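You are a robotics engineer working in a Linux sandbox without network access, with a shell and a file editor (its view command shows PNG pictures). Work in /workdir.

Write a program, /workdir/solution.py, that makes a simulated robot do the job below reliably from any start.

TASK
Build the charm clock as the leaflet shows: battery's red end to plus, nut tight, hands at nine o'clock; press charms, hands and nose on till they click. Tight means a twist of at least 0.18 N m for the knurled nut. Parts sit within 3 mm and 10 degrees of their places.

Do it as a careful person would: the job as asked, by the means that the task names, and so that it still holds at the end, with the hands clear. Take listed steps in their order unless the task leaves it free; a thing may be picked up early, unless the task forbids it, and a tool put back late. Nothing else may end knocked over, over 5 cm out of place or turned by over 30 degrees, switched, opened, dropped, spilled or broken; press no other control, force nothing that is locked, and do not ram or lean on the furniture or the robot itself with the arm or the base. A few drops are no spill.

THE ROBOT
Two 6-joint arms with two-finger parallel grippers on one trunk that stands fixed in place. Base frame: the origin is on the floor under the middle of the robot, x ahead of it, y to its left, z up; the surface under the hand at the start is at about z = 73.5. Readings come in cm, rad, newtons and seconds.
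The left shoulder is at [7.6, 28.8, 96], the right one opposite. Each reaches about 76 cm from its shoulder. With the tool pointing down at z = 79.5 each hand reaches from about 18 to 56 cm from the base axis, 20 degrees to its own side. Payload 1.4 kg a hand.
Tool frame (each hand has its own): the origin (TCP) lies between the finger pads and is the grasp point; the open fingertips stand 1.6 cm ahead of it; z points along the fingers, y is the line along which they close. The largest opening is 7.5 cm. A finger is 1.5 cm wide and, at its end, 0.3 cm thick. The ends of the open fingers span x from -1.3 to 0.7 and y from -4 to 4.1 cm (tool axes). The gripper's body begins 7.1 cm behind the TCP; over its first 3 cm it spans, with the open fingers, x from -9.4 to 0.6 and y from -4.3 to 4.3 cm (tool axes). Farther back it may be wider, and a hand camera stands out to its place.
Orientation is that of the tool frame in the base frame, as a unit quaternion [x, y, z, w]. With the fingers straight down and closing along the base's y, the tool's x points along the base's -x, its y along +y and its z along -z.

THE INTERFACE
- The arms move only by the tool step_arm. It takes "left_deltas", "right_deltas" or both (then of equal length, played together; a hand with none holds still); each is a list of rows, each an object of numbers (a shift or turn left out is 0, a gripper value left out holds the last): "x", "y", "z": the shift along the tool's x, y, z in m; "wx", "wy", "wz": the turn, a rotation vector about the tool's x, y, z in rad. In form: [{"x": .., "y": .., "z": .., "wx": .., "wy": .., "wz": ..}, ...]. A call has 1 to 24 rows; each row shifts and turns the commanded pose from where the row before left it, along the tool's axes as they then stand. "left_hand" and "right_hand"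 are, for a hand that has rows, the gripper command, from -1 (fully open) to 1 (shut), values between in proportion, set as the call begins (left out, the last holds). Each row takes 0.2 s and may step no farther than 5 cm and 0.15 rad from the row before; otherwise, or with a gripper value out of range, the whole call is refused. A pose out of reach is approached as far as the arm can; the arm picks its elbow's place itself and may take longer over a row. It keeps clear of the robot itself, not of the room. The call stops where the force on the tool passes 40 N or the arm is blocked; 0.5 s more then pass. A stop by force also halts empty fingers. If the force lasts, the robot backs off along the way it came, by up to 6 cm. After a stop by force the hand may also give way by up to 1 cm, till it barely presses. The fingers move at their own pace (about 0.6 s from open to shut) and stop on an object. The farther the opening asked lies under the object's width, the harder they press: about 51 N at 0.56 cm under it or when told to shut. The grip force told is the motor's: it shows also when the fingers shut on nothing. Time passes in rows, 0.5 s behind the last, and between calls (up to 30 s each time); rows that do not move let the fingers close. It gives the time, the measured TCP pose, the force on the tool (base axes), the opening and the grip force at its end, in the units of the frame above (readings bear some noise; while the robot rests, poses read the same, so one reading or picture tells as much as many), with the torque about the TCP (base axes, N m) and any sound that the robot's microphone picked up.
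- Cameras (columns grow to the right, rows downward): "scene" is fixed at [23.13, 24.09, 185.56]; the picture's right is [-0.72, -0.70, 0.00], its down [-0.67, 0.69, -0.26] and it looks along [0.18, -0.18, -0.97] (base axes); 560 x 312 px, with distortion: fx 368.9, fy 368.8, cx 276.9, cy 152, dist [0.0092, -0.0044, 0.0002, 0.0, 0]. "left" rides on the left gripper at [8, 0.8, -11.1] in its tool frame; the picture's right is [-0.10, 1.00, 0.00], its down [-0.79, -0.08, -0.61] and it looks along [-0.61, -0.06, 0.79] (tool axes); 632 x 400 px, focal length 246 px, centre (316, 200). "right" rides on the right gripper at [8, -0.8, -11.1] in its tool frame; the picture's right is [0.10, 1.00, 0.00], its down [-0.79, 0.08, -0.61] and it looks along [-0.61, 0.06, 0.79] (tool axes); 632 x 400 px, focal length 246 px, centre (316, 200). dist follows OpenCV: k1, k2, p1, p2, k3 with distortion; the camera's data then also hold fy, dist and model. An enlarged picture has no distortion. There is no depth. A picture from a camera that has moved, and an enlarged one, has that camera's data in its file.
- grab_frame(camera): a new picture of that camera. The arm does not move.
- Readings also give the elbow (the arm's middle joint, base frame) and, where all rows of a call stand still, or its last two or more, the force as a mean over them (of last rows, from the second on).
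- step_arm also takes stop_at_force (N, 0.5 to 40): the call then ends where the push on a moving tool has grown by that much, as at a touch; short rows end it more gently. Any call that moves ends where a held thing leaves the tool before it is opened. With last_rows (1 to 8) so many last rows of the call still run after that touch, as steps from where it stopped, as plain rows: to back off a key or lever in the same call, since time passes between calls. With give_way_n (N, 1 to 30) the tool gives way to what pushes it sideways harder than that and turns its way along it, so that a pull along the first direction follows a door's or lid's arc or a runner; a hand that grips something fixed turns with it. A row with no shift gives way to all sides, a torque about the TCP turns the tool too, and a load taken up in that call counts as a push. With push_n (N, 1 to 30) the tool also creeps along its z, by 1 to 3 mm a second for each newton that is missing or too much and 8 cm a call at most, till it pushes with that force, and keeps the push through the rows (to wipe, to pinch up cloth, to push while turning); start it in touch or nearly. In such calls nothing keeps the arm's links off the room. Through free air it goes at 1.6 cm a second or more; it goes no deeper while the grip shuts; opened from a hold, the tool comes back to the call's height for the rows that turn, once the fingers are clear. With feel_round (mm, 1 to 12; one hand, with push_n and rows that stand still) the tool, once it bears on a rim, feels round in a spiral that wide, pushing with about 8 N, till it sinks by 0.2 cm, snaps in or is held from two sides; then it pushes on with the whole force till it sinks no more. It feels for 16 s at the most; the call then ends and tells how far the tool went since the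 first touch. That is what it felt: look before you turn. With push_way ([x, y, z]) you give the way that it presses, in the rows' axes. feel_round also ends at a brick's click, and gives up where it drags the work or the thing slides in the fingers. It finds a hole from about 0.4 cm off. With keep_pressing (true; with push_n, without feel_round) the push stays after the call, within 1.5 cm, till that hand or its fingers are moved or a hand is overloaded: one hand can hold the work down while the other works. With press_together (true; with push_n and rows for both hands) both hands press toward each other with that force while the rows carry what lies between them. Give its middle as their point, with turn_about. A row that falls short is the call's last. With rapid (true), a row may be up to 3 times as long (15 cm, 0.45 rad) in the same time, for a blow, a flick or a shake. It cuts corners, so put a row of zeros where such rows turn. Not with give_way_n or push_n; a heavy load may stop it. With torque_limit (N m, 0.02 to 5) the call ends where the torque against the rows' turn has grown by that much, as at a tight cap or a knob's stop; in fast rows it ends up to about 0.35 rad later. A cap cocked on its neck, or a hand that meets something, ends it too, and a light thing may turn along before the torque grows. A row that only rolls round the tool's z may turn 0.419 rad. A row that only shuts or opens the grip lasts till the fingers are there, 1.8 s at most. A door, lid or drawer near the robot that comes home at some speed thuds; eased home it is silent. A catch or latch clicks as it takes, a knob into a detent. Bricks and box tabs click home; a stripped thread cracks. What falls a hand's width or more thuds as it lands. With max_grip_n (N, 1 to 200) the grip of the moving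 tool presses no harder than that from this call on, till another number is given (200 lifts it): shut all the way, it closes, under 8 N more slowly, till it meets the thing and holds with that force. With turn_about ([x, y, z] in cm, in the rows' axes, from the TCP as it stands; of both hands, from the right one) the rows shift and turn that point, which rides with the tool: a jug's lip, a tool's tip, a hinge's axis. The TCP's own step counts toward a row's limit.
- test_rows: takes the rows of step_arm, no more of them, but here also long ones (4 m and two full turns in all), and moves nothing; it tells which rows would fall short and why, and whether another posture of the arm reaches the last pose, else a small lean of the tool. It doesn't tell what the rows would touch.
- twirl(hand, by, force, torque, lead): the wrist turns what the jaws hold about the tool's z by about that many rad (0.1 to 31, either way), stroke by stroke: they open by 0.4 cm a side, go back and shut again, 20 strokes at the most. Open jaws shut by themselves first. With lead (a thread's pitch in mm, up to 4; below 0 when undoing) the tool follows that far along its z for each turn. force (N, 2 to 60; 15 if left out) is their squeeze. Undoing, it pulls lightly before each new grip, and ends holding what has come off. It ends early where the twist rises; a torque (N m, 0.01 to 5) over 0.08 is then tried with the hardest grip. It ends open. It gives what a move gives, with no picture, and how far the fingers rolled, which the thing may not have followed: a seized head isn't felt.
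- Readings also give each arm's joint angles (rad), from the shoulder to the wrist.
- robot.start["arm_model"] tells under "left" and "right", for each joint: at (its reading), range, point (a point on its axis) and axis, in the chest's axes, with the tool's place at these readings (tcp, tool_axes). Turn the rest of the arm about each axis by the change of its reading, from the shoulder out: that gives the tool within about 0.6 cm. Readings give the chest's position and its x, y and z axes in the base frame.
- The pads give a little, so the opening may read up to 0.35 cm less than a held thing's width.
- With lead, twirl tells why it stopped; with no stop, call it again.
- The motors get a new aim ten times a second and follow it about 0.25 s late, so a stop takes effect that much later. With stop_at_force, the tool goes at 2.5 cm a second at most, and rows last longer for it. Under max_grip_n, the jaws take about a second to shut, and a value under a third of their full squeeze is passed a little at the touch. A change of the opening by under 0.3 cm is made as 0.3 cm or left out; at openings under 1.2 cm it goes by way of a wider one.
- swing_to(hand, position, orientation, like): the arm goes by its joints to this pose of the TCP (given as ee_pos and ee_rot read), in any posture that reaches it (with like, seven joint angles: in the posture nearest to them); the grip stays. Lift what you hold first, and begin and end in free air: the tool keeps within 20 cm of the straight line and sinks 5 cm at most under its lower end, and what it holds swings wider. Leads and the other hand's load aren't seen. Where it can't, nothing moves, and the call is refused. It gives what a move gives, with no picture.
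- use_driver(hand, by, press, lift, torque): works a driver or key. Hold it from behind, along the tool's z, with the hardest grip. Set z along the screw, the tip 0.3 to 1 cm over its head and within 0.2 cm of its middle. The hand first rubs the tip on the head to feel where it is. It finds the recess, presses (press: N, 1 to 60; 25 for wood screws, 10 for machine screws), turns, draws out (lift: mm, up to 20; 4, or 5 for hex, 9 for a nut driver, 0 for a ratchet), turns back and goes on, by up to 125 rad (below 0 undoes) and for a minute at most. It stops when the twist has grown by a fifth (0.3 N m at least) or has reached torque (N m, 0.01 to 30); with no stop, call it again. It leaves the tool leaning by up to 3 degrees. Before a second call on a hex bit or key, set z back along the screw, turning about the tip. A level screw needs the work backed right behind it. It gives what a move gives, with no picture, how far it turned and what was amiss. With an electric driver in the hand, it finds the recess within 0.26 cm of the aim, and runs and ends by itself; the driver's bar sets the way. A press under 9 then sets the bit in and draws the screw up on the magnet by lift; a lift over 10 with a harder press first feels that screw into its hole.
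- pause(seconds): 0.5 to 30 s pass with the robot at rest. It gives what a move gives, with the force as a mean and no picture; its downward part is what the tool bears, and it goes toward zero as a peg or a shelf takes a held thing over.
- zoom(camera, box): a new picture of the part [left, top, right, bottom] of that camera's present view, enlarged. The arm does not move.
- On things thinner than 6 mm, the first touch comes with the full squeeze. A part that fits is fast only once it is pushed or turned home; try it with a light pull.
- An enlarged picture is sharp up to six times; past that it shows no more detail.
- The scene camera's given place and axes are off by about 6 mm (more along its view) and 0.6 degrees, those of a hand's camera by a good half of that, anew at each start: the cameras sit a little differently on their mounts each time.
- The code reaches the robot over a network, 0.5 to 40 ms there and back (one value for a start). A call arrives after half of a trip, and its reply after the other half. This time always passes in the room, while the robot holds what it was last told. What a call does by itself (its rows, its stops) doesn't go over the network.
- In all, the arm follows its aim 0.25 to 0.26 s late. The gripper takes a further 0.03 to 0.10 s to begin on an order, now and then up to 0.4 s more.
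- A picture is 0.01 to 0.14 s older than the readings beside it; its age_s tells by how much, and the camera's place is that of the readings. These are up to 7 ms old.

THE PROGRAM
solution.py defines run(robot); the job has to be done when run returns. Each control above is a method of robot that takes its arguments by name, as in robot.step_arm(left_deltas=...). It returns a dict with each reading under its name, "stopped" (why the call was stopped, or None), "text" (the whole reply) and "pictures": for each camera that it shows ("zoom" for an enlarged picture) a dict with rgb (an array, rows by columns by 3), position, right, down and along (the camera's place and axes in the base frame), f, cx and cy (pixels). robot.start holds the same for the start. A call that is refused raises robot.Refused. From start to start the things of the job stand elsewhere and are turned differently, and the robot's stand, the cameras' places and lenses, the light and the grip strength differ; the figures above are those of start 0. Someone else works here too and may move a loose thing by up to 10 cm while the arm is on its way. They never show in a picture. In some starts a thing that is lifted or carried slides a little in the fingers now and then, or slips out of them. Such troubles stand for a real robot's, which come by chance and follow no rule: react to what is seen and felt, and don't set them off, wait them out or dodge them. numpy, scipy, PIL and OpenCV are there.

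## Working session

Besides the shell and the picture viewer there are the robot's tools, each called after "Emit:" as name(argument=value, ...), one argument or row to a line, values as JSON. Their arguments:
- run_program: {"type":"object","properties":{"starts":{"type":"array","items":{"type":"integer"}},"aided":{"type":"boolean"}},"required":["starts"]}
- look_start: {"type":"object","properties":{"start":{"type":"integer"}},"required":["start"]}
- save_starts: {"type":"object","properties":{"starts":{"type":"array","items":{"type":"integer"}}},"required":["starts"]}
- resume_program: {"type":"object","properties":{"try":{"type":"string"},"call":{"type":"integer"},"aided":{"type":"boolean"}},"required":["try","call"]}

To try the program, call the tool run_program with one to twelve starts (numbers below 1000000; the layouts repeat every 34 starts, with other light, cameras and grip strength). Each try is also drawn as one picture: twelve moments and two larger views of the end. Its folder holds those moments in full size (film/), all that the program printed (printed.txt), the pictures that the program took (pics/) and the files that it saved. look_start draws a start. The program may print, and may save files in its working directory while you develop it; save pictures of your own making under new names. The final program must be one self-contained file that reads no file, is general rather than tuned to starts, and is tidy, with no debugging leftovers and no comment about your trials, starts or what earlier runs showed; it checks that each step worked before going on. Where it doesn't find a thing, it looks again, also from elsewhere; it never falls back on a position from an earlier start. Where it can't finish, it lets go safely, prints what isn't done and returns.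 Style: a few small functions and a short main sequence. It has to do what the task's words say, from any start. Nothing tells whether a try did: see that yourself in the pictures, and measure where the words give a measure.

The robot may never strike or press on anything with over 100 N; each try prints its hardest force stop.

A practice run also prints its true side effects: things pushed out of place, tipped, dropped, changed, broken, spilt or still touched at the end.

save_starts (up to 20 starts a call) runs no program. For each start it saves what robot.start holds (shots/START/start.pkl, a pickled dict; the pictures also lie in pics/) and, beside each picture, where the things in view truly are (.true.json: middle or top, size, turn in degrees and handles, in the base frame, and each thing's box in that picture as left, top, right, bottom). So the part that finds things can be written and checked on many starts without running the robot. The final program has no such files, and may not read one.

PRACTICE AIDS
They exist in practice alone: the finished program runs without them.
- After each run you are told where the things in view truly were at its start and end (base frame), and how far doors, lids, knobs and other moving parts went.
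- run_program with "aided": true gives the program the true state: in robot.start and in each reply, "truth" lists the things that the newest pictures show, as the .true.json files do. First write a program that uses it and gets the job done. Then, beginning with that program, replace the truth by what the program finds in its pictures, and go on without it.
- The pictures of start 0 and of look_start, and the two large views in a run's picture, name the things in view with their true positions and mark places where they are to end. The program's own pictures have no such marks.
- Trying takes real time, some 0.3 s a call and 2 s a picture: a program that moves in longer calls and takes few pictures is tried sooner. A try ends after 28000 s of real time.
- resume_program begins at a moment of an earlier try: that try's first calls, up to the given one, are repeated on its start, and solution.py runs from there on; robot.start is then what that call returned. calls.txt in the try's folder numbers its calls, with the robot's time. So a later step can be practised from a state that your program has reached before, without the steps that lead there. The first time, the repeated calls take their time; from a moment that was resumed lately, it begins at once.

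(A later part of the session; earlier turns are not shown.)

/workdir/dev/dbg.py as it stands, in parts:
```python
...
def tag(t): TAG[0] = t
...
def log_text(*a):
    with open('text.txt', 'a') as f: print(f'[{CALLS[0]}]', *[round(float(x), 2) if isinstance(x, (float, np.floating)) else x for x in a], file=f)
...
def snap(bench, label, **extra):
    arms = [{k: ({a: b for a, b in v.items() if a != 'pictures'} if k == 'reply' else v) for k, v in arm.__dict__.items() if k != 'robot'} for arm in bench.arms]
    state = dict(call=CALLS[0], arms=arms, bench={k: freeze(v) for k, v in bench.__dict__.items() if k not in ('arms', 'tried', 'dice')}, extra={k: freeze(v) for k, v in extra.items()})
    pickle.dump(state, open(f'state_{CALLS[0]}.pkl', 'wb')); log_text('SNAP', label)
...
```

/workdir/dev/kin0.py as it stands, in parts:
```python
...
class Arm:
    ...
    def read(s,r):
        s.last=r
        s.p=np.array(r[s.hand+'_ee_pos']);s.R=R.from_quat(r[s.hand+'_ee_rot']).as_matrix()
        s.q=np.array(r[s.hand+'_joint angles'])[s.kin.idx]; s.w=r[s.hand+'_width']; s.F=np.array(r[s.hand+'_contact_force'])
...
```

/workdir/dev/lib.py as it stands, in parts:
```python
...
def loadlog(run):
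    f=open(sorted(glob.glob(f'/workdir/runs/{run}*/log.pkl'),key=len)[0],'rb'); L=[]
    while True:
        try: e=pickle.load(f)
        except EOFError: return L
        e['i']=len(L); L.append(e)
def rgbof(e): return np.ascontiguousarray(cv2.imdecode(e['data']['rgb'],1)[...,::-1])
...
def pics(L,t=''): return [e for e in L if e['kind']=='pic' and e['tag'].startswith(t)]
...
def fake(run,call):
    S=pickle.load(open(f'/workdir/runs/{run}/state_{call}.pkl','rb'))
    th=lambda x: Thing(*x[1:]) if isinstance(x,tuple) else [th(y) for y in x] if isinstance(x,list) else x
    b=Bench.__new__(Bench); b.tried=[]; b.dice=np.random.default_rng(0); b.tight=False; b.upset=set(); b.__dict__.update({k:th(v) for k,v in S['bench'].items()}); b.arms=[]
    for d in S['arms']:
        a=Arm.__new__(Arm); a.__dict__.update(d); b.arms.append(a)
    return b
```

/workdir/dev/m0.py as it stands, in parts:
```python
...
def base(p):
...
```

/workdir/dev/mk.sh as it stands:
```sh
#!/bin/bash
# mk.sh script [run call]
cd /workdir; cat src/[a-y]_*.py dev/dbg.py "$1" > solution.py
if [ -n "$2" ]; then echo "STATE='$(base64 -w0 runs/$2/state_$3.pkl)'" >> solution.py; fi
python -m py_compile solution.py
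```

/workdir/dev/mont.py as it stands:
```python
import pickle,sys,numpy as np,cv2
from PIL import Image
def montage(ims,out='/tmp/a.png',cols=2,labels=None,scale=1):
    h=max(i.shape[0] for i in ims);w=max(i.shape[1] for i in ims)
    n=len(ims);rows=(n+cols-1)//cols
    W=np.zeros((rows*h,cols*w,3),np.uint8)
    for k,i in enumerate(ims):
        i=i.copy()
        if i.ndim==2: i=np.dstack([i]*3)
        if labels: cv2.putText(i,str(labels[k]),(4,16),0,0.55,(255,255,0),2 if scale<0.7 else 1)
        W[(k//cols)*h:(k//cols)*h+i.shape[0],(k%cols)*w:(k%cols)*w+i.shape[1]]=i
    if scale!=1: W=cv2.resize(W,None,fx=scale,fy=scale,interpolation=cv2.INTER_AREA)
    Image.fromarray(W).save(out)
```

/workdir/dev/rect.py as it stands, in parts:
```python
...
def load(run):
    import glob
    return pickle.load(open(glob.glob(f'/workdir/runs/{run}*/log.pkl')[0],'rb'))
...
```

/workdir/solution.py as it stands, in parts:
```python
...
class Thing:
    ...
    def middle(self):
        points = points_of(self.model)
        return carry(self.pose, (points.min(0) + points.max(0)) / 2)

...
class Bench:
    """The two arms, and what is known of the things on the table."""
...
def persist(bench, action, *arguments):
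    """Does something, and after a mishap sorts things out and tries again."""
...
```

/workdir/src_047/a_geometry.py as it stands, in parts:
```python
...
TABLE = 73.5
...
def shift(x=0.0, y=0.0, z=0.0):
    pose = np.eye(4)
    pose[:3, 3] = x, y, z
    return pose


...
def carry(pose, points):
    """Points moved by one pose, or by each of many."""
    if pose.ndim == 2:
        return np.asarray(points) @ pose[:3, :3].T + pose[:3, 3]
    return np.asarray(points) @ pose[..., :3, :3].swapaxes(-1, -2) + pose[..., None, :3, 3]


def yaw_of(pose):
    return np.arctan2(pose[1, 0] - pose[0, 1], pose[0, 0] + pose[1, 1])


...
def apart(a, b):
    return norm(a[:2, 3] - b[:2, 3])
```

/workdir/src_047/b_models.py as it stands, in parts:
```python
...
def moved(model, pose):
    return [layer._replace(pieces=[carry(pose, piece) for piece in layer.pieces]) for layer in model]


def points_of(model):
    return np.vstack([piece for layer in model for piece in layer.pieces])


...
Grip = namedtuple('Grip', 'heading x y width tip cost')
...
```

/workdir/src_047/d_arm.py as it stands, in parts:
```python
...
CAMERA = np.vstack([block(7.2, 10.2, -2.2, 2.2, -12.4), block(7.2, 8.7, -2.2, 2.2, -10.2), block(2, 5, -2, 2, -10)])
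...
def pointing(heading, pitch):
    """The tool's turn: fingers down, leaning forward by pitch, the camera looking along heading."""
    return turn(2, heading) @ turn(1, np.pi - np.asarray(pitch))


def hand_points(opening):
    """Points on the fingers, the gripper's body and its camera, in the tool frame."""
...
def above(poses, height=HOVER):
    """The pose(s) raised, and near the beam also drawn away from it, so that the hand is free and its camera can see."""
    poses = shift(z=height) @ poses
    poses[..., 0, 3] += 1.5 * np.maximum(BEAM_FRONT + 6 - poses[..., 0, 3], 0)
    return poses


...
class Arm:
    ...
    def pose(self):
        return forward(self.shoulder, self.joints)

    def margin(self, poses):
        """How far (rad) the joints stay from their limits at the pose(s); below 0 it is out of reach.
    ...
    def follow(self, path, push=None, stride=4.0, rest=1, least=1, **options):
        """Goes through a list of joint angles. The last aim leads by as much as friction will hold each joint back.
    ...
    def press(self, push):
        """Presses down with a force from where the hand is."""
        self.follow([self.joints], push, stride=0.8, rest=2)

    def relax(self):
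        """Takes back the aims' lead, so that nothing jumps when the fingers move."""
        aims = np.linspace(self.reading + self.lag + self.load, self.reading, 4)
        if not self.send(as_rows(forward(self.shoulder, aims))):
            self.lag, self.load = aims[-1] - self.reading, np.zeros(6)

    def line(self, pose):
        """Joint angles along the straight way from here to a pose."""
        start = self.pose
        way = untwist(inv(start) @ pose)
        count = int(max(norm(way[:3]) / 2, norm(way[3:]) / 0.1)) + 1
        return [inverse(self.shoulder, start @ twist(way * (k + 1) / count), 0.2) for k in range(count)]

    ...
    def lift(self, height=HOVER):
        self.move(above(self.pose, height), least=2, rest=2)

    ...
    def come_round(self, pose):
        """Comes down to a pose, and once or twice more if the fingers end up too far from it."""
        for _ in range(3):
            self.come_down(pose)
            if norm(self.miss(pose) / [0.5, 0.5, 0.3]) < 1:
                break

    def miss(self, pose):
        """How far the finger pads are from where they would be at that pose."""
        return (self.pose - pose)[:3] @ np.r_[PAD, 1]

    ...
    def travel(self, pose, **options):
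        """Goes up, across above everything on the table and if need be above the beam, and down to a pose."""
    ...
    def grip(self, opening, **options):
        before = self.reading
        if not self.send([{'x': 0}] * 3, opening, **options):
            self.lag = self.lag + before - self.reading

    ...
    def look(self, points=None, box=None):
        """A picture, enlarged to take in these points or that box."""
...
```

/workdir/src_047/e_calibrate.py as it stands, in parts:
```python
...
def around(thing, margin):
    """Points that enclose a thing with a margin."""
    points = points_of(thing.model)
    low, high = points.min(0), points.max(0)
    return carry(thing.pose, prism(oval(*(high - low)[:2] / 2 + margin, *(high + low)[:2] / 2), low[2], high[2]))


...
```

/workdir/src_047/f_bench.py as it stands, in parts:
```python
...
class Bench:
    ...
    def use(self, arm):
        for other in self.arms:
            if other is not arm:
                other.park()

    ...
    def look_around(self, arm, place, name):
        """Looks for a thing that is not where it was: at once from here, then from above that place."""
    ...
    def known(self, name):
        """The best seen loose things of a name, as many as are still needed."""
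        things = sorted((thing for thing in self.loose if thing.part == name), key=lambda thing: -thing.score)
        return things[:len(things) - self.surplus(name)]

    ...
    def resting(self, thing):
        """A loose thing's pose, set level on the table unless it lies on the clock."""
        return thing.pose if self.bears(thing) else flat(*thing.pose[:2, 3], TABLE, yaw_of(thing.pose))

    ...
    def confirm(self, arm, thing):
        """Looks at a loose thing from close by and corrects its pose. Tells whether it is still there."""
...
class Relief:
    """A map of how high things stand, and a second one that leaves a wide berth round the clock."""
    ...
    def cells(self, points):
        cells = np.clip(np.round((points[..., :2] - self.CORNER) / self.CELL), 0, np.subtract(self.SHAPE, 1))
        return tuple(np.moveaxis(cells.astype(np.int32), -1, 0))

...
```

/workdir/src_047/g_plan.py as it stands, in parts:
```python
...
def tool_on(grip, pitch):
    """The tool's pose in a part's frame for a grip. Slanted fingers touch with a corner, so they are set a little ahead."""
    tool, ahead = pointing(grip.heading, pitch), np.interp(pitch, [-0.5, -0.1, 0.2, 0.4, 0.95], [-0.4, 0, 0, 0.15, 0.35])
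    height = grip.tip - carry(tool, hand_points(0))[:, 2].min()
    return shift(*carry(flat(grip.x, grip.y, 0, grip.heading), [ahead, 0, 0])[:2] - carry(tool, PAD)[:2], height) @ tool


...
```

View /tmp/a.png

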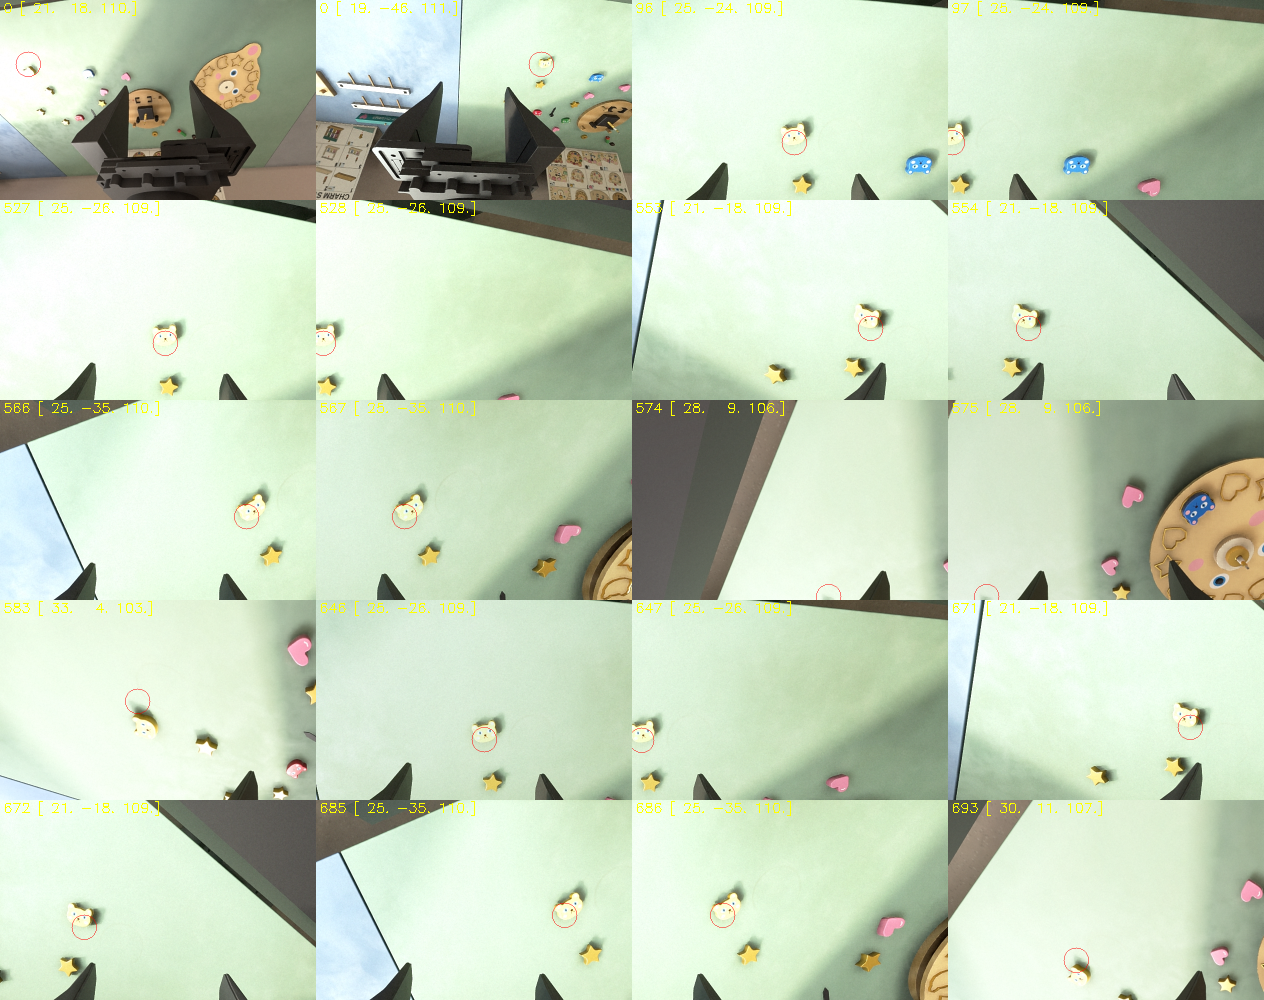

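View /tmp/b.png

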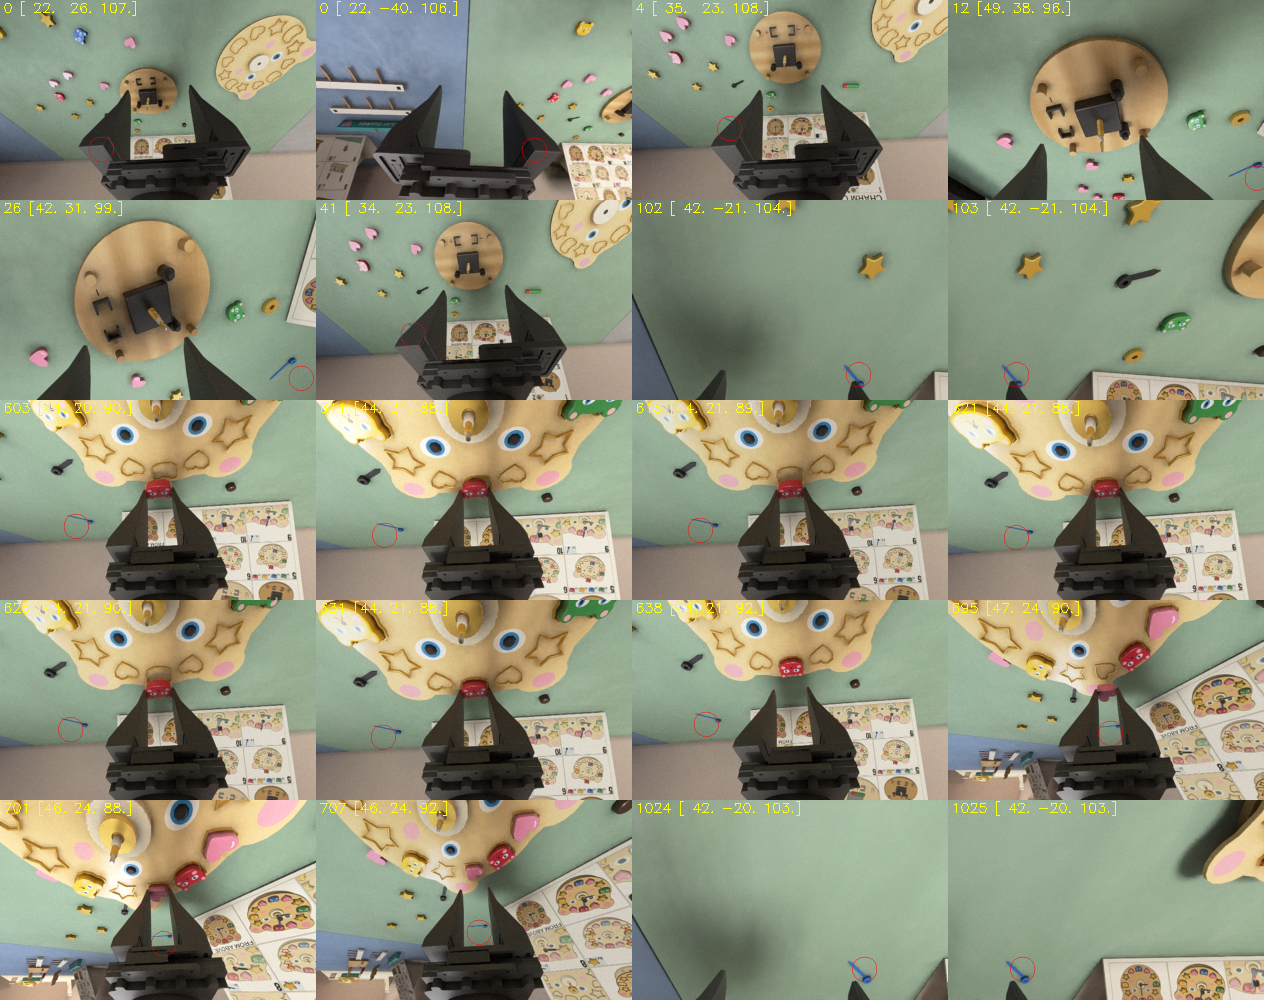

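```bash
cd /workdir; ls runs/046_start22 runs/046_start23 | grep state | head -3; cat > dev/r19.py <<'E'
exec(open('/workdir/dev/lib.py').read())
for run in ('046_start22','046_start23','046_start11','046_start45','046_start56','046_start57'):
    call=sorted(int(f.split('_')[-1][:-4]) for f in glob.glob(f'/workdir/runs/{run}/state_*.pkl'))[0]
    b=fake(run,call); arm=b.arms[1]
    out=[]
    for pitch in (42,48,51,54,57,60):
        h=np.arctan2(25.2,69.3); t=tool_on(Grip(h,0,0,1.48,0.28,0),np.radians(pitch))
        tt=pointing(h,np.radians(pitch)); low=carry(tt,hand_points(0)[len(CAMERA):])[:,2].min(); cam=carry(tt,CAMERA)[:,2].min()
        R=np.arange(60,80,0.1); m=np.array([arm.margin(shift(6+r*np.cos(h),-30+r*np.sin(h),TABLE)@t) for r in R])
        out.append((pitch,round(R[m>0.03].max(),1),round(R[m>-0.05].max(),1),round(cam-low,1)))
    print(run,arm.shoulder[:3,3],np.degrees(arm.offsets).round(1),[tuple(map(float,o)) for o in out])
E
python dev/r19.py; grep -n "CAMERA" src/*.py | head -3; python - <<'E'
import json,glob
for f in sorted(glob.glob('/workdir/shots/*/pics/000_scene.true.json'),key=lambda f:int(f.split('/')[3])):
    T={}
    for g in glob.glob(f.replace('000_scene','*')):
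        for t in json.load(open(g))['things']: T[(t['name'],tuple(t['centre']))]=t
    far=max(T.values(),key=lambda t:(((t['centre'][0]-6)**2+(abs(t['centre'][1])-30)**2)**.5) if 'leaflet' not in t['name'] else 0)
    print(f.split('/')[3],far['name'],far['centre'],far['yaw'],round(((far['centre'][0]-6)**2+(abs(far['centre'][1])-30)**2)**.5,1))
E
```

```text
state_1019.pkl
state_103.pkl
state_145.pkl
046_start22 [  6.65 -30.4   96.13] [ 0.2  0.5 -0.   1.   0.3 -0.8] [(42.0, 67.2, 67.4, 3.3), (48.0, 69.3, 69.6, 1.8), (51.0, 70.3, 70.6, 1.0), (54.0, 71.2, 71.5, 0.3), (57.0, 72.1, 72.4, -0.5), (60.0, 73.0, 73.3, -1.4)]
046_start23 [  4.15 -30.03  96.22] [ 0.3  0.2  0.2 -4.  -2.  -0.1] [(42.0, 64.9, 65.2, 3.3), (48.0, 67.0, 67.3, 1.8), (51.0, 68.0, 68.3, 1.0), (54.0, 68.9, 69.2, 0.3), (57.0, 69.8, 70.1, -0.5), (60.0, 70.7, 71.0, -1.4)]
046_start11 [  3.07 -29.5   95.52] [-0.7  0.2 -1.1 -3.3 -1.2  0.9] [(42.0, 64.1, 64.4, 3.3), (48.0, 66.2, 66.5, 1.8), (51.0, 67.2, 67.5, 1.0), (54.0, 68.1, 68.4, 0.3), (57.0, 69.0, 69.3, -0.5), (60.0, 69.9, 70.2, -1.4)]
046_start45 [  3.14 -29.39  95.77] [-0.7  0.  -0.7 -3.7 -1.1  0.8] [(42.0, 64.2, 64.5, 3.3), (48.0, 66.3, 66.6, 1.8), (51.0, 67.3, 67.6, 1.0), (54.0, 68.2, 68.5, 0.3), (57.0, 69.1, 69.4, -0.5), (60.0, 70.0, 70.3, -1.4)]
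046_start56 [  6.59 -30.34  95.97] [ 0.1  0.6 -0.2  1.2  0.2 -0.7] [(42.0, 67.1, 67.4, 3.3), (48.0, 69.2, 69.5, 1.8), (51.0, 70.2, 70.5, 1.0), (54.0, 71.2, 71.4, 0.3), (57.0, 72.1, 72.4, -0.5), (60.0, 72.9, 73.2, -1.4)]
046_start57 [  4.26 -30.1   96.46] [ 0.5  0.1  0.1 -4.  -2.  -0.5] [(42.0, 65.0, 65.3, 3.3), (48.0, 67.1, 67.4, 1.8), (51.0, 68.1, 68.4, 1.0), (54.0, 69.0, 69.3, 0.3), (57.0, 69.9, 70.2, -0.5), (60.0, 70.8, 71.1, -1.4)]
src/d_arm.py:14:CAMERA = np.vstack([block(7.2, 10.2, -2.2, 2.2, -12.4), block(7.2, 8.7, -2.2, 2.2, -10.2), block(2, 5, -2, 2, -10)])
src/d_arm.py:16:OUTLINE = np.vstack([CAMERA, *np.linspace(TIPS, BODY, 9)])
src/d_arm.py:47:    points = [CAMERA, BODY, BODY * [1, 1 / 3, 1]]
0 knurled nut [61.0, -7.0, 73.9] -95.0 59.6
1 hour hand [66.9, -5.8, 73.9] -173.0 65.5
2 knurled nut [64.6, -6.8, 73.9] -180.0 63.0
3 hour hand [67.1, -9.2, 73.9] -98.0 64.5
4 knurled nut [63.8, 7.8, 73.9] -104.0 61.9
5 clock battery [69.5, 20.6, 74.2] 121.0 64.2
6 knurled nut [67.6, 1.9, 73.9] 70.0 67.7
7 knurled nut [62.2, 3.6, 73.9] -43.0 62.1
8 knurled nut [67.6, -6.3, 73.9] -16.0 66.0
9 knurled nut [63.7, -1.2, 73.9] 28.0 64.5
10 gold star charm [62.4, -2.6, 74.0] 153.0 62.7
11 knurled nut [62.7, -1.4, 73.9] -101.0 63.5
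12 green bear charm [62.3, 1.6, 74.0] -117.0 63.1
13 gold star charm [66.5, -0.8, 74.0] -56.0 67.2
14 knurled nut [63.8, -2.3, 73.9] 154.0 64.1
15 pink heart charm [61.2, -0.7, 74.0] -82.0 62.5
16 knurled nut [63.5, -1.0, 73.9] -119.0 64.4
17 knurled nut [65.3, 3.5, 73.9] -5.0 65.0
18 knurled nut [62.8, 1.0, 73.9] 4.0 63.8
19 gold star charm [62.2, -0.1, 74.0] -127.0 63.7
```

```bash
cd /workdir; cp solution.py /workdir/dev/final_047.py; cat > dev/x19.py <<'E'


def resume(bench):
    pass


def main(bench, extra):
    persist(bench, Bench.set_up)
    snap(bench, 'setup'); log_text('LOOSE', sorted((t.name, t.middle[:2].round(1).tolist(), round(t.share, 2), round(t.likeness, 2)) for t in bench.loose))
E
dev/mk.sh dev/x19.py
```

```text
(no output)
```

Emit:
run_program(
  starts=[27,32],
  aided=true,
)

```text
start 27: the program ran to its end; ended at 176 s after 81 calls; force stops 0; side effects: none; picture: runs/048_start27/film.png
truly, at the start (base frame, cm): bear face dial middle [37.4, 50.9, 74.3], turned -37.0 degrees; clock battery middle [58.1, 40.1, 74.2], turned -95.0 degrees; knurled nut middle [66.5, 11.9, 73.9], turned 43.0 degrees; red bear charm middle [44.4, -10.4, 74.0], turned 165.0 degrees; pink heart charm middle [29.2, 17.9, 74.0], turned -116.0 degrees; gold star charm middle [48.0, -1.3, 74.0], turned -38.0 degrees; yellow bear charm middle [24.2, -13.4, 74.0], turned 89.0 degrees; gold star charm middle [54.4, -10.4, 74.0], turned -78.0 degrees; pink heart charm middle [38.8, -9.0, 74.0], turned -66.0 degrees; blue bear charm middle [26.8, 6.2, 74.0], turned -39.0 degrees; pink heart charm middle [36.5, -3.0, 74.0], turned -61.0 degrees; gold star charm middle [23.2, 0.5, 74.0], turned -113.0 degrees; green bear charm middle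 [59.9, 13.3, 74.0], turned -73.0 degrees; gold star charm middle [48.7, -21.1, 74.0], turned 166.0 degrees; pink heart charm middle [41.1, 6.4, 74.0], turned -61.0 degrees; hour hand middle [54.4, 3.5, 73.9], turned -68.0 degrees
truly, at the end (base frame, cm): bear face dial middle [37.4, 50.9, 74.3], turned -37.0 degrees; clock battery middle [58.1, 40.1, 74.2], turned -95.0 degrees; knurled nut middle [66.5, 11.9, 73.9], turned 43.0 degrees; red bear charm middle [44.4, -10.4, 74.0], turned 165.0 degrees; pink heart charm middle [29.2, 17.9, 74.0], turned -116.0 degrees; gold star charm middle [48.0, -1.3, 74.0], turned -38.0 degrees; yellow bear charm middle [24.2, -13.4, 74.0], turned 89.0 degrees; gold star charm middle [54.4, -10.4, 74.0], turned -78.0 degrees; pink heart charm middle [38.8, -9.0, 74.0], turned -66.0 degrees; blue bear charm middle [26.8, 6.2, 74.0], turned -39.0 degrees; pink heart charm middle [36.5, -3.0, 74.0], turned -61.0 degrees; gold star charm middle [23.2, 0.5, 74.0], turned -113.0 degrees; green bear charm middle [59.9, 13.3, 74.0], turned -73.0 degrees; gold star charm middle [48.7, -21.1, 74.0], turned 166.0 degrees; pink heart charm middle [41.1, 6.4, 74.0], turned -61.0 degrees; hour hand middle [54.4, 3.5, 73.9], turned -68.0 degrees

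start 32: the program ran to its end; ended at 181 s after 80 calls; force stops 0; side effects: none; picture: runs/048_start32/film.png
truly, at the start (base frame, cm): bear face dial middle [43.2, 37.9, 74.3], turned 17.0 degrees; clock battery middle [64.8, 23.4, 74.2], turned -142.0 degrees; knurled nut middle [64.6, 11.5, 73.9], turned 175.0 degrees; red bear charm middle [51.7, -17.7, 74.0], turned -91.0 degrees; pink heart charm middle [36.3, 5.8, 74.0], turned -110.0 degrees; gold star charm middle [45.8, -5.8, 74.0], turned -100.0 degrees; yellow bear charm middle [31.4, -24.4, 74.0], turned 107.0 degrees; gold star charm middle [47.1, -31.5, 74.0], turned 140.0 degrees; pink heart charm middle [69.9, -13.4, 74.0], turned -127.0 degrees; blue bear charm middle [34.1, -6.0, 74.0], turned -83.0 degrees; pink heart charm middle [40.9, -3.5, 74.0], turned -62.0 degrees; gold star charm middle [38.8, -22.3, 74.0], turned 17.0 degrees; green bear charm middle [54.6, -3.9, 74.0], turned -62.0 degrees; gold star charm middle [53.6, -24.6, 74.0], turned -127.0 degrees; pink heart charm middle [60.6, -5.1, 74.0], turned -52.0 degrees; hour hand middle [50.7, -11.4, 73.9], turned 5.0 degrees
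truly, at the end (base frame, cm): bear face dial middle [43.2, 37.9, 74.3], turned 17.0 degrees; clock battery middle [64.8, 23.4, 74.2], turned -142.0 degrees; knurled nut middle [64.6, 11.5, 73.9], turned 175.0 degrees; red bear charm middle [51.7, -17.7, 74.0], turned -91.0 degrees; pink heart charm middle [36.3, 5.8, 74.0], turned -110.0 degrees; gold star charm middle [45.8, -5.8, 74.0], turned -100.0 degrees; yellow bear charm middle [31.4, -24.4, 74.0], turned 107.0 degrees; gold star charm middle [47.1, -31.5, 74.0], turned 140.0 degrees; pink heart charm middle [69.9, -13.4, 74.0], turned -127.0 degrees; blue bear charm middle [34.1, -6.0, 74.0], turned -83.0 degrees; pink heart charm middle [40.9, -3.5, 74.0], turned -62.0 degrees; gold star charm middle [38.8, -22.3, 74.0], turned 17.0 degrees; green bear charm middle [54.6, -3.9, 74.0], turned -62.0 degrees; gold star charm middle [53.6, -24.6, 74.0], turned -127.0 degrees; pink heart charm middle [60.6, -5.1, 74.0], turned -52.0 degrees; hour hand middle [50.7, -11.4, 73.9], turned 5.0 degrees
```

```bash
cd /workdir; grep LOOSE runs/048_start27/text.txt runs/048_start32/text.txt | sed 's/np.float64//g'; cat > dev/r20.py <<'E'
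exec(open('/workdir/dev/lib.py').read())
b=fake('048_start27',81); arm=b.arms[1]
print(arm.shoulder[:3,3],np.degrees(arm.offsets), b.base.pose[:3,3])
for t in b.loose:
    if t.name=='minute hand': print(t.pose[:3,3],np.degrees(yaw_of(t.pose)),carry(t.pose,[0,6.15,0]))
for pitch in (42,48,51,54,57,60):
    h=np.arctan2(25.2,69.3); t=tool_on(Grip(h,0,0,1.48,0.28,0),np.radians(pitch))
    R=np.arange(60,80,0.1); m=np.array([arm.margin(shift(6+r*np.cos(h),-30+r*np.sin(h),TABLE)@t) for r in R])
    print(pitch,round(R[m>0.03].max(),1),round(R[m>-0.05].max(),1))
for e in loadlog('048_start27'):
    for t in e.get('truth') or []:
        if 'minute' in t['name'] or 'leaf' in t['name']: last=t
print(last)
E
python dev/r20.py; python - <<'E'
import pickle,numpy as np
d=pickle.load(open('/workdir/shots/0/start.pkl','rb'))
for j in d['arm_model']['right']['joints'] if 'joints' in d['arm_model']['right'] else [d['arm_model']['right']]: print(j)
E
```

```text
runs/048_start27/text.txt:[81] LOOSE [('battery', [58.3, 40.1], 0.94, 0.52), ('blue bear', [26.9, 5.5], 0.84, 0.4), ('dial', [37.8, 51.2], 0.93, 0.17), ('green bear', [60.2, 13.3], 0.98, 0.39), ('heart', [29.3, 17.0], 0.88, 0.42), ('heart', [36.7, -3.5], 0.98, 0.61), ('heart', [39.1, -9.4], 0.98, 0.59), ('heart', [41.3, 5.9], 0.97, 0.55), ('hour hand', [54.6, 3.5], 1.0, 0.49), ('hour hand', [74.6, 8.6], 0.62, 0.24), ('minute hand', [74.0, -6.7], 1.0, 0.44), ('nose', [63.9, 32.6], 1.0, 0.43), ('nut', [66.8, 11.9], 1.0, 0.57), ('red bear', [44.7, -10.8], 0.88, 0.5), ('star', [23.1, 0.1], 0.87, 0.55), ('star', [48.0, -1.7], 0.98, 0.56), ('star', [48.9, -21.2], 0.85, 0.56), ('star', [54.5, -10.6], 1.0, 0.58), ('yellow bear', [24.0, -13.3], 0.83, 0.43)]
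runs/048_start32/text.txt:[80] LOOSE [('battery', [64.6, 23.0], 0.96, 0.44), ('blue bear', [33.9, -6.4], 0.94, 0.46), ('dial', [43.2, 37.9], 0.96, 0.39), ('green bear', [54.6, -4.4], 0.97, 0.44), ('heart', [35.9, 5.3], 0.94, 0.58), ('heart', [40.8, -3.9], 0.94, 0.6), ('heart', [60.6, -5.7], 1.0, 0.51), ('heart', [69.9, -14.1], 1.0, 0.5), ('hour hand', [50.6, -11.7], 0.98, 0.57), ('minute hand', [65.3, -20.6], 1.0, 0.53), ('nose', [68.0, 28.4], 1.0, 0.5), ('nut', [64.5, 10.7], 1.0, 0.58), ('red bear', [51.6, -18.2], 0.9, 0.53), ('star', [38.5, -22.7], 0.9, 0.36), ('star', [45.4, -6.1], 0.91, 0.59), ('star', [53.4, -24.9], 0.93, 0.43)]
[  6.14 -30.72  96.12] [-0.56  0.7   0.12 -0.25  2.77 -0.34] [45.9  19.85 73.5 ]
[76.01 -4.9  73.39] 132.55207350376259 [71.48 -9.06 73.39]
42 66.6 66.9
48 68.7 69.0
51 69.7 70.0
54 70.6 70.9
57 71.5 71.8
60 72.4 72.7
{'at': [0.2529, 0.19268, 0.0, 1.53484, 1.40394, 1.57778, 0.25272], 'range': [[-2.58309, 3.01942], [-1.53589, 2.05949], [0.0, 0.0], [0.03491, 3.05433], [-1.53589, 1.53589], [0.03491, 3.10669], [-2.05949, 2.05949]], 'point': [[6.0, -30.0, -4.09], [7.94, -29.5, 0.0], [7.94, -29.5, 0.0], [12.83, -28.23, 25.91], [37.17, -21.94, 28.01], [41.07, -20.94, 20.65], [37.28, -21.94, 17.08]], 'axis': [[0.0, 0.0, 1.0], [-0.2502, 0.9682, 0.0], [0.0, 0.0, 0.0], [-0.2502, 0.9682, 0.0], [-0.2502, 0.9682, 0.0], [-0.9682, -0.2502, -0.0102], [0.0116, -0.0042, -0.9999]], 'slides': [False, False, False, False, False, False, False], 'tcp': [33.03, -22.0, 3.93], 'tool_axes': [[-0.9999, -0.0002, -0.0116], [-0.0001, 1.0, -0.0042], [0.0116, -0.0042, -0.9999]]}Traceback (most recent call last):
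  File "/workdir/dev/r20.py", line 13, in <module>
    print(last)
          ^^^^
NameError: name 'last' is not defined. Did you mean: 'list'?
```

```bash
cd /workdir; cat > dev/x20.py <<'E'


def resume(bench):
    pass


def draw_in(bench, thing, pinch):
    arm = min(bench.arms, key=lambda arm: apart(arm.shoulder, thing.pose))
    heading = np.arctan2(*(thing.pose - arm.shoulder)[1::-1, 3])

    def fingertips():
        layers = moved(thing.model, bench.resting(thing))
        end = min(points_of(layers), key=lambda point: norm((point - arm.shoulder[:3, 3])[:2]))[:2]
        spot = end + 1.0 * (thing.middle[:2] - end) / norm(thing.middle[:2] - end)
        relief = Relief(layers, ())
        return shift(*spot, relief.heights[relief.cells(spot)]) @ tool_on(Grip(heading, 0, 0, 0, 0, 0), 0.92)

    bench.use(arm)
    log_text('margin', arm.margin(fingertips()), fingertips()[:3, 3])
    arm.travel(above(fingertips()), opening=3)
    log_text('confirmed', bench.confirm(arm, thing))
    log_text('margin', arm.margin(fingertips()), fingertips()[:3, 3])
    if not pinch: arm.grip(0)
    arm.come_round(shift(z=0.3) @ fingertips())
    log_text('miss', arm.miss(fingertips())); tag('draw'); arm.look(around(thing, 1))
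    arm.follow(arm.line(shift(z=-0.3) @ fingertips()), 0, least=4)
    arm.press(3)
    if pinch: arm.grip(0, max_grip_n=10); arm.grip(0); log_text('opening', arm.opening)
    log_text('miss', arm.miss(fingertips()), arm.reply[arm.side + '_contact_force']); tag('draw'); arm.look(around(thing, 1))
    start = arm.pose
    arm.follow(arm.line(shift(-7 * np.cos(heading), -7 * np.sin(heading)) @ start), 3, stride=0.7, rest=2)
    log_text('drawn', (arm.pose - start)[:3, 3], arm.reply[arm.side + '_contact_force'], arm.opening)
    thing.pose = shift(*(arm.pose - start)[:2, 3]) @ thing.pose
    tag('draw'); arm.look(around(thing, 3))
    arm.relax()
    if pinch: arm.grip(2, max_grip_n=200)
    arm.lift()
    bench.loose.remove(thing)
    bench.look_around(arm, thing.middle, thing.part)
    log_text('now', thing.middle, [t.middle for t in bench.known(thing.part)])


def main(bench, extra):
    draw_in(bench, bench.known('minute hand')[0], False)
E
dev/mk.sh dev/x20.py 048_start27 81
```

```text
(no output)
```

Emit:
resume_program(
  try="048_start27",
  call=81,
  aided=true,
)

```text
start 27: the program ran to its end; ended at 205 s after 20 calls; force stops 0; side effects: none; picture: runs/049_start27/film.png
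truly, at the start (base frame, cm): bear face dial middle [37.4, 50.9, 74.3], turned -37.0 degrees; clock battery middle [58.1, 40.1, 74.2], turned -95.0 degrees; knurled nut middle [66.5, 11.9, 73.9], turned 43.0 degrees; red bear charm middle [44.4, -10.4, 74.0], turned 165.0 degrees; pink heart charm middle [29.2, 17.9, 74.0], turned -116.0 degrees; gold star charm middle [48.0, -1.3, 74.0], turned -38.0 degrees; yellow bear charm middle [24.2, -13.4, 74.0], turned 89.0 degrees; gold star charm middle [54.4, -10.4, 74.0], turned -78.0 degrees; pink heart charm middle [38.8, -9.0, 74.0], turned -66.0 degrees; blue bear charm middle [26.8, 6.2, 74.0], turned -39.0 degrees; pink heart charm middle [36.5, -3.0, 74.0], turned -61.0 degrees; gold star charm middle [23.2, 0.5, 74.0], turned -113.0 degrees; green bear charm middle [59.9, 13.3, 74.0], turned -73.0 degrees; gold star charm middle [48.7, -21.1, 74.0], turned 166.0 degrees; pink heart charm middle [41.1, 6.4, 74.0], turned -61.0 degrees; hour hand middle [54.4, 3.5, 73.9], turned -68.0 degrees
truly, at the end (base frame, cm): bear face dial middle [37.4, 50.9, 74.3], turned -37.0 degrees; clock battery middle [58.1, 40.1, 74.2], turned -95.0 degrees; knurled nut middle [66.5, 11.9, 73.9], turned 43.0 degrees; red bear charm middle [44.4, -10.4, 74.0], turned 165.0 degrees; pink heart charm middle [29.2, 17.9, 74.0], turned -116.0 degrees; gold star charm middle [48.0, -1.3, 74.0], turned -38.0 degrees; yellow bear charm middle [24.2, -13.4, 74.0], turned 89.0 degrees; gold star charm middle [54.4, -10.4, 74.0], turned -78.0 degrees; pink heart charm middle [38.8, -9.0, 74.0], turned -66.0 degrees; blue bear charm middle [26.8, 6.2, 74.0], turned -39.0 degrees; pink heart charm middle [36.5, -3.0, 74.0], turned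 -61.0 degrees; gold star charm middle [23.2, 0.5, 74.0], turned -113.0 degrees; green bear charm middle [59.9, 13.3, 74.0], turned -73.0 degrees; gold star charm middle [48.7, -21.1, 74.0], turned 166.0 degrees; pink heart charm middle [41.1, 6.4, 74.0], turned -61.0 degrees; hour hand middle [54.4, 3.5, 73.9], turned -68.0 degrees
```

```bash
cd /workdir; cut -c1-220 runs/049_start27/text.txt | head -30; cat dev/show2.py; python - <<'E'
import sys; sys.path.insert(0,'/workdir/dev')
exec(open('/workdir/dev/lib.py').read())
P=pics(loadlog('049_start27')); print([(e['call'],e['tag']) for e in P])
ims=[cv2.resize(rgbof(e),(421,267),interpolation=cv2.INTER_AREA) for e in P[:9]]; ims+=[ims[0]*0]*(-len(ims)%3)
cv2.imwrite('/tmp/a.png',np.vstack([np.hstack(ims[i:i+3]) for i in range(0,len(ims),3)])[...,::-1])
E
```

```text
[81] margin 0.1 [71.57 -8.62 75.04]
[83] hover minute hand 0.72 0.29 0.72 [-0.33 -0.15  0.22] 0.59 z 0.11
[83] confirmed True
[83] margin 0.13 [71.27 -8.78 75.04]
[88] miss [-0.03 -0.03  0.52]
[91] miss [ 0.2  -0.02  0.21] [-1.5, -0.8, 3.4]
[93] drawn [-6.5  -2.16 -0.13] [2.0, 1.3, 0.8] 0.0
[101] now [67.2  -9.03 74.  ] [array([74.13, -6.86, 73.92])]
from lib import *
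# show2.py run cols scale call,call,...
run,cols,scale=sys.argv[1],int(sys.argv[2]),float(sys.argv[3]); calls=list(map(int,sys.argv[4].split(',')))
P={e['call']:e for e in pics(loadlog(run))}; ims=[]
for c in calls:
    if c not in P: print('no',c); continue
    e=P[c]; im=cv2.resize(rgbof(e),(int(632*scale),int(400*scale)),interpolation=cv2.INTER_AREA); cv2.putText(im,f"{c} {e['tag']}",(3,12),0,0.45,(255,255,0)); ims.append(im)
while len(ims)%cols: ims.append(ims[0]*0)
cv2.imwrite('/tmp/a.png',np.vstack([np.hstack(ims[i:i+cols]) for i in range(0,len(ims),cols)])[...,::-1])
[(83, 'hover'), (89, 'draw'), (92, 'draw'), (94, 'draw'), (97, 'draw'), (99, 'around'), (101, 'around')]
```

View /tmp/a.png

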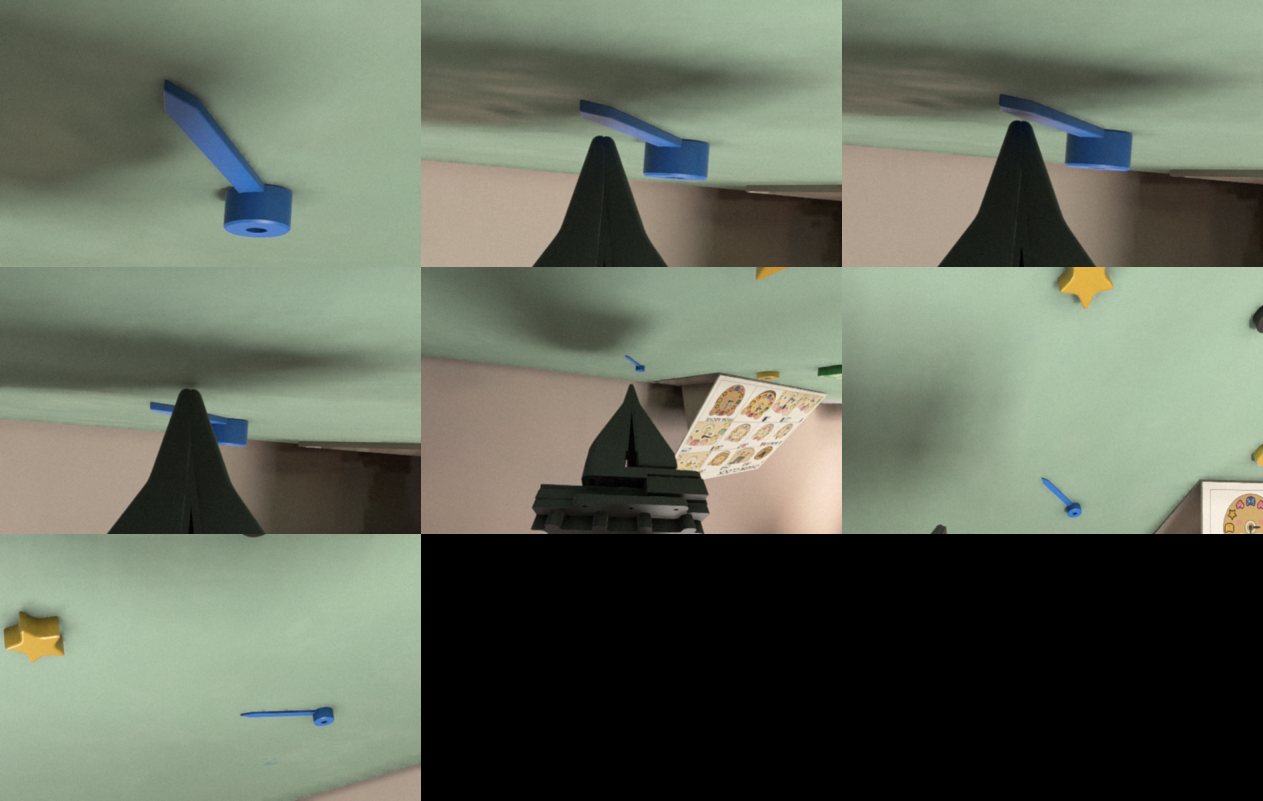

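```bash
cd /workdir; cat > dev/r21.py <<'E'
exec(open('/workdir/dev/lib.py').read())
for e in loadlog(sys.argv[1]):
    if e['kind']=='step':
        P=e['pose']; s=e['side']
        print(e['call'],'pitch',np.degrees(np.arcsin(-P[2,0])).round(1),'tip',(carry(P,hand_points(e['opening'])[len(CAMERA):])[:,2].min()-TABLE).round(2),'cam',(carry(P,CAMERA)[:,2].min()-TABLE).round(2),e['reply'][s+'_contact_force'],e['reply'][s+'_wrist_torque'],np.degrees(e['reading']).round(1),e['opening'])
E
python dev/r21.py 049_start27 | head -20; for r in runs/03[3-9]_* runs/04[0-5]_*; do grep -H -E "route.*pitch (4[5-9]|5)" $r/text.txt 2>/dev/null | cut -c1-170| head -2; done | head
```

```text
82 pitch 53.1 tip 4.11 cam 4.63 [-2.2, -0.1, 0.2] [0.0, 0.0, 0.02] [18.7 78.5 35.2 12.7 -1.  -0. ] 2.98
84 pitch 52.5 tip 3.62 cam 4.27 [-1.1, -0.5, -0.1] [-0.02, 0.01, 0.01] [18.8 79.  34.9 13.  -1.   0.1] 0.0
85 pitch 52.5 tip 1.57 cam 2.24 [0.1, -0.3, 0.8] [-0.01, 0.02, -0.01] [19.1 79.  39.5  8.4 -0.5  0.5] 0.0
86 pitch 53.2 tip 0.78 cam 1.25 [-0.3, 0.1, 0.2] [0.02, 0.02, -0.04] [19.1 80.7 38.6  7.  -0.8  1. ] 0.0
87 pitch 52.3 tip 0.96 cam 1.69 [2.8, 0.9, -1.2] [-0.01, -0.03, 0.03] [19.  79.9 39.   8.3 -0.8  0.8] 0.0
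88 pitch 52.8 tip 0.69 cam 1.28 [0.4, 0.1, 1.2] [-0.01, 0.02, 0.01] [18.9 80.  39.9  6.8 -0.5  0.7] 0.0
90 pitch 53.2 tip 0.61 cam 1.11 [-2.3, -1.0, 0.2] [-0.03, 0.02, 0.05] [18.9 80.6 39.   6.7 -0.8  0.6] 0.0
91 pitch 53.2 tip 0.39 cam 0.88 [-1.5, -0.8, 3.4] [0.04, -0.04, 0.04] [18.9 81.  38.7  6.5 -0.8  0.4] 0.0
93 pitch 53.2 tip 0.26 cam 0.74 [2.0, 1.3, 0.8] [0.01, -0.06, -0.03] [ 18.9  62.4  78.6 -14.7  -0.8   0.3] 0.0
95 pitch 53.2 tip 0.35 cam 0.83 [0.4, 0.7, -2.0] [0.02, -0.05, 0.01] [ 18.9  62.1  79.  -14.8  -0.7   0.3] 0.0
96 pitch 52.9 tip 4.3 cam 4.84 [0.4, -1.0, 0.0] [0.01, -0.02, -0.03] [18.9 56.8 78.8 -9.1 -0.7  0.4] 0.0
98 pitch 26.1 tip 15.16 cam 22.22 [-0.1, 0.0, -0.8] [-0.04, 0.0, 0.0] [13.7 38.8 70.9 42.   7.6 -9.5] 7.5
100 pitch 42.9 tip 14.22 cam 17.31 [-0.2, -2.8, -0.6] [0.04, 0.02, 0.01] [ 50.1  49.7  55.6  61.7 -45.3 -87.9] 7.5
runs/034_start16/text.txt:[87] route star, face down [ 39.64 -16.94] 3.72 left [28. 10.] pitch 48.0 width 2.86
runs/034_start16/text.txt:[122] route star, on side 270 [27.68  9.34] 3.72 left [28. 10.] pitch 48.0 width 2.86
runs/034_start3/text.txt:[102] route star, face down [38.08 -4.13] 3.72 left [28. 10.] pitch 48.0 width 2.86
runs/034_start3/text.txt:[123] route star, on side 270 [27.88  9.36] 3.72 right [ 32. -10.] pitch 48.0 width 2.86
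runs/034_start7/text.txt:[86] route star, face down [38.36 -5.35] 3.72 left [28. 12.] pitch 48.0 width 2.86
runs/034_start7/text.txt:[113] route star, on side 270 [27.84 11.52] 3.72 left [28. 12.] pitch 48.0 width 2.86
runs/036_start1/text.txt:[82] route nose [64.83  1.56] 2.27 right [42. 24.] pitch 48.0 width 1.74
runs/036_start1/text.txt:[97] route nose [65.16  1.45] 2.31 right [42. 24.] pitch 48.0 width 1.74
runs/036_start11/text.txt:[970] route hour hand [ 67.56 -20.16] 4.09 right [40. 20.] pitch 48.0 width 1.48
runs/036_start11/text.txt:[981] route hour hand [ 67.48 -20.04] 4.34 right [40. 20.] pitch 48.0 width 1.48
```

```bash
cd /workdir; sed -i "s/bench.known('minute hand')\[0\], False/bench.known('minute hand')[0], True/; s/spot = end + 1.0 \*/spot = end + 1.5 */" dev/x20.py; dev/mk.sh dev/x20.py 048_start27 81
cat > dev/show3.py <<'E'
exec(open('/workdir/dev/lib.py').read())
P=pics(loadlog(sys.argv[1]),sys.argv[2] if len(sys.argv)>2 else ''); print([(e['call'],e['tag']) for e in P])
ims=[cv2.resize(rgbof(e),(421,267),interpolation=cv2.INTER_AREA) for e in P[:9]]; ims+=[ims[0]*0]*(-len(ims)%3)
cv2.imwrite('/tmp/a.png',np.vstack([np.hstack(ims[i:i+3]) for i in range(0,len(ims),3)])[...,::-1])
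E
```

```text
(no output)
```

Emit:
resume_program(
  try="048_start27",
  call=81,
  aided=true,
)

```text
start 27: the program ran to its end; ended at 212 s after 24 calls; force stops 0; side effects: none; picture: runs/050_start27/film.png
truly, at the start (base frame, cm): bear face dial middle [37.4, 50.9, 74.3], turned -37.0 degrees; clock battery middle [58.1, 40.1, 74.2], turned -95.0 degrees; knurled nut middle [66.5, 11.9, 73.9], turned 43.0 degrees; red bear charm middle [44.4, -10.4, 74.0], turned 165.0 degrees; pink heart charm middle [29.2, 17.9, 74.0], turned -116.0 degrees; gold star charm middle [48.0, -1.3, 74.0], turned -38.0 degrees; yellow bear charm middle [24.2, -13.4, 74.0], turned 89.0 degrees; gold star charm middle [54.4, -10.4, 74.0], turned -78.0 degrees; pink heart charm middle [38.8, -9.0, 74.0], turned -66.0 degrees; blue bear charm middle [26.8, 6.2, 74.0], turned -39.0 degrees; pink heart charm middle [36.5, -3.0, 74.0], turned -61.0 degrees; gold star charm middle [23.2, 0.5, 74.0], turned -113.0 degrees; green bear charm middle [59.9, 13.3, 74.0], turned -73.0 degrees; gold star charm middle [48.7, -21.1, 74.0], turned 166.0 degrees; pink heart charm middle [41.1, 6.4, 74.0], turned -61.0 degrees; hour hand middle [54.4, 3.5, 73.9], turned -68.0 degrees
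truly, at the end (base frame, cm): bear face dial middle [37.4, 50.9, 74.3], turned -37.0 degrees; clock battery middle [58.1, 40.1, 74.2], turned -95.0 degrees; knurled nut middle [66.5, 11.9, 73.9], turned 43.0 degrees; red bear charm middle [44.4, -10.4, 74.0], turned 165.0 degrees; pink heart charm middle [29.2, 17.9, 74.0], turned -116.0 degrees; gold star charm middle [48.0, -1.3, 74.0], turned -38.0 degrees; yellow bear charm middle [24.2, -13.4, 74.0], turned 89.0 degrees; gold star charm middle [54.4, -10.4, 74.0], turned -78.0 degrees; pink heart charm middle [38.8, -9.0, 74.0], turned -66.0 degrees; blue bear charm middle [26.8, 6.2, 74.0], turned -39.0 degrees; pink heart charm middle [36.5, -3.0, 74.0], turned -61.0 degrees; gold star charm middle [23.2, 0.5, 74.0], turned -113.0 degrees; green bear charm middle [59.9, 13.3, 74.0], turned -73.0 degrees; gold star charm middle [48.7, -21.1, 74.0], turned 166.0 degrees; pink heart charm middle [41.1, 6.4, 74.0], turned -61.0 degrees; hour hand middle [54.4, 3.5, 73.9], turned -68.0 degrees
```

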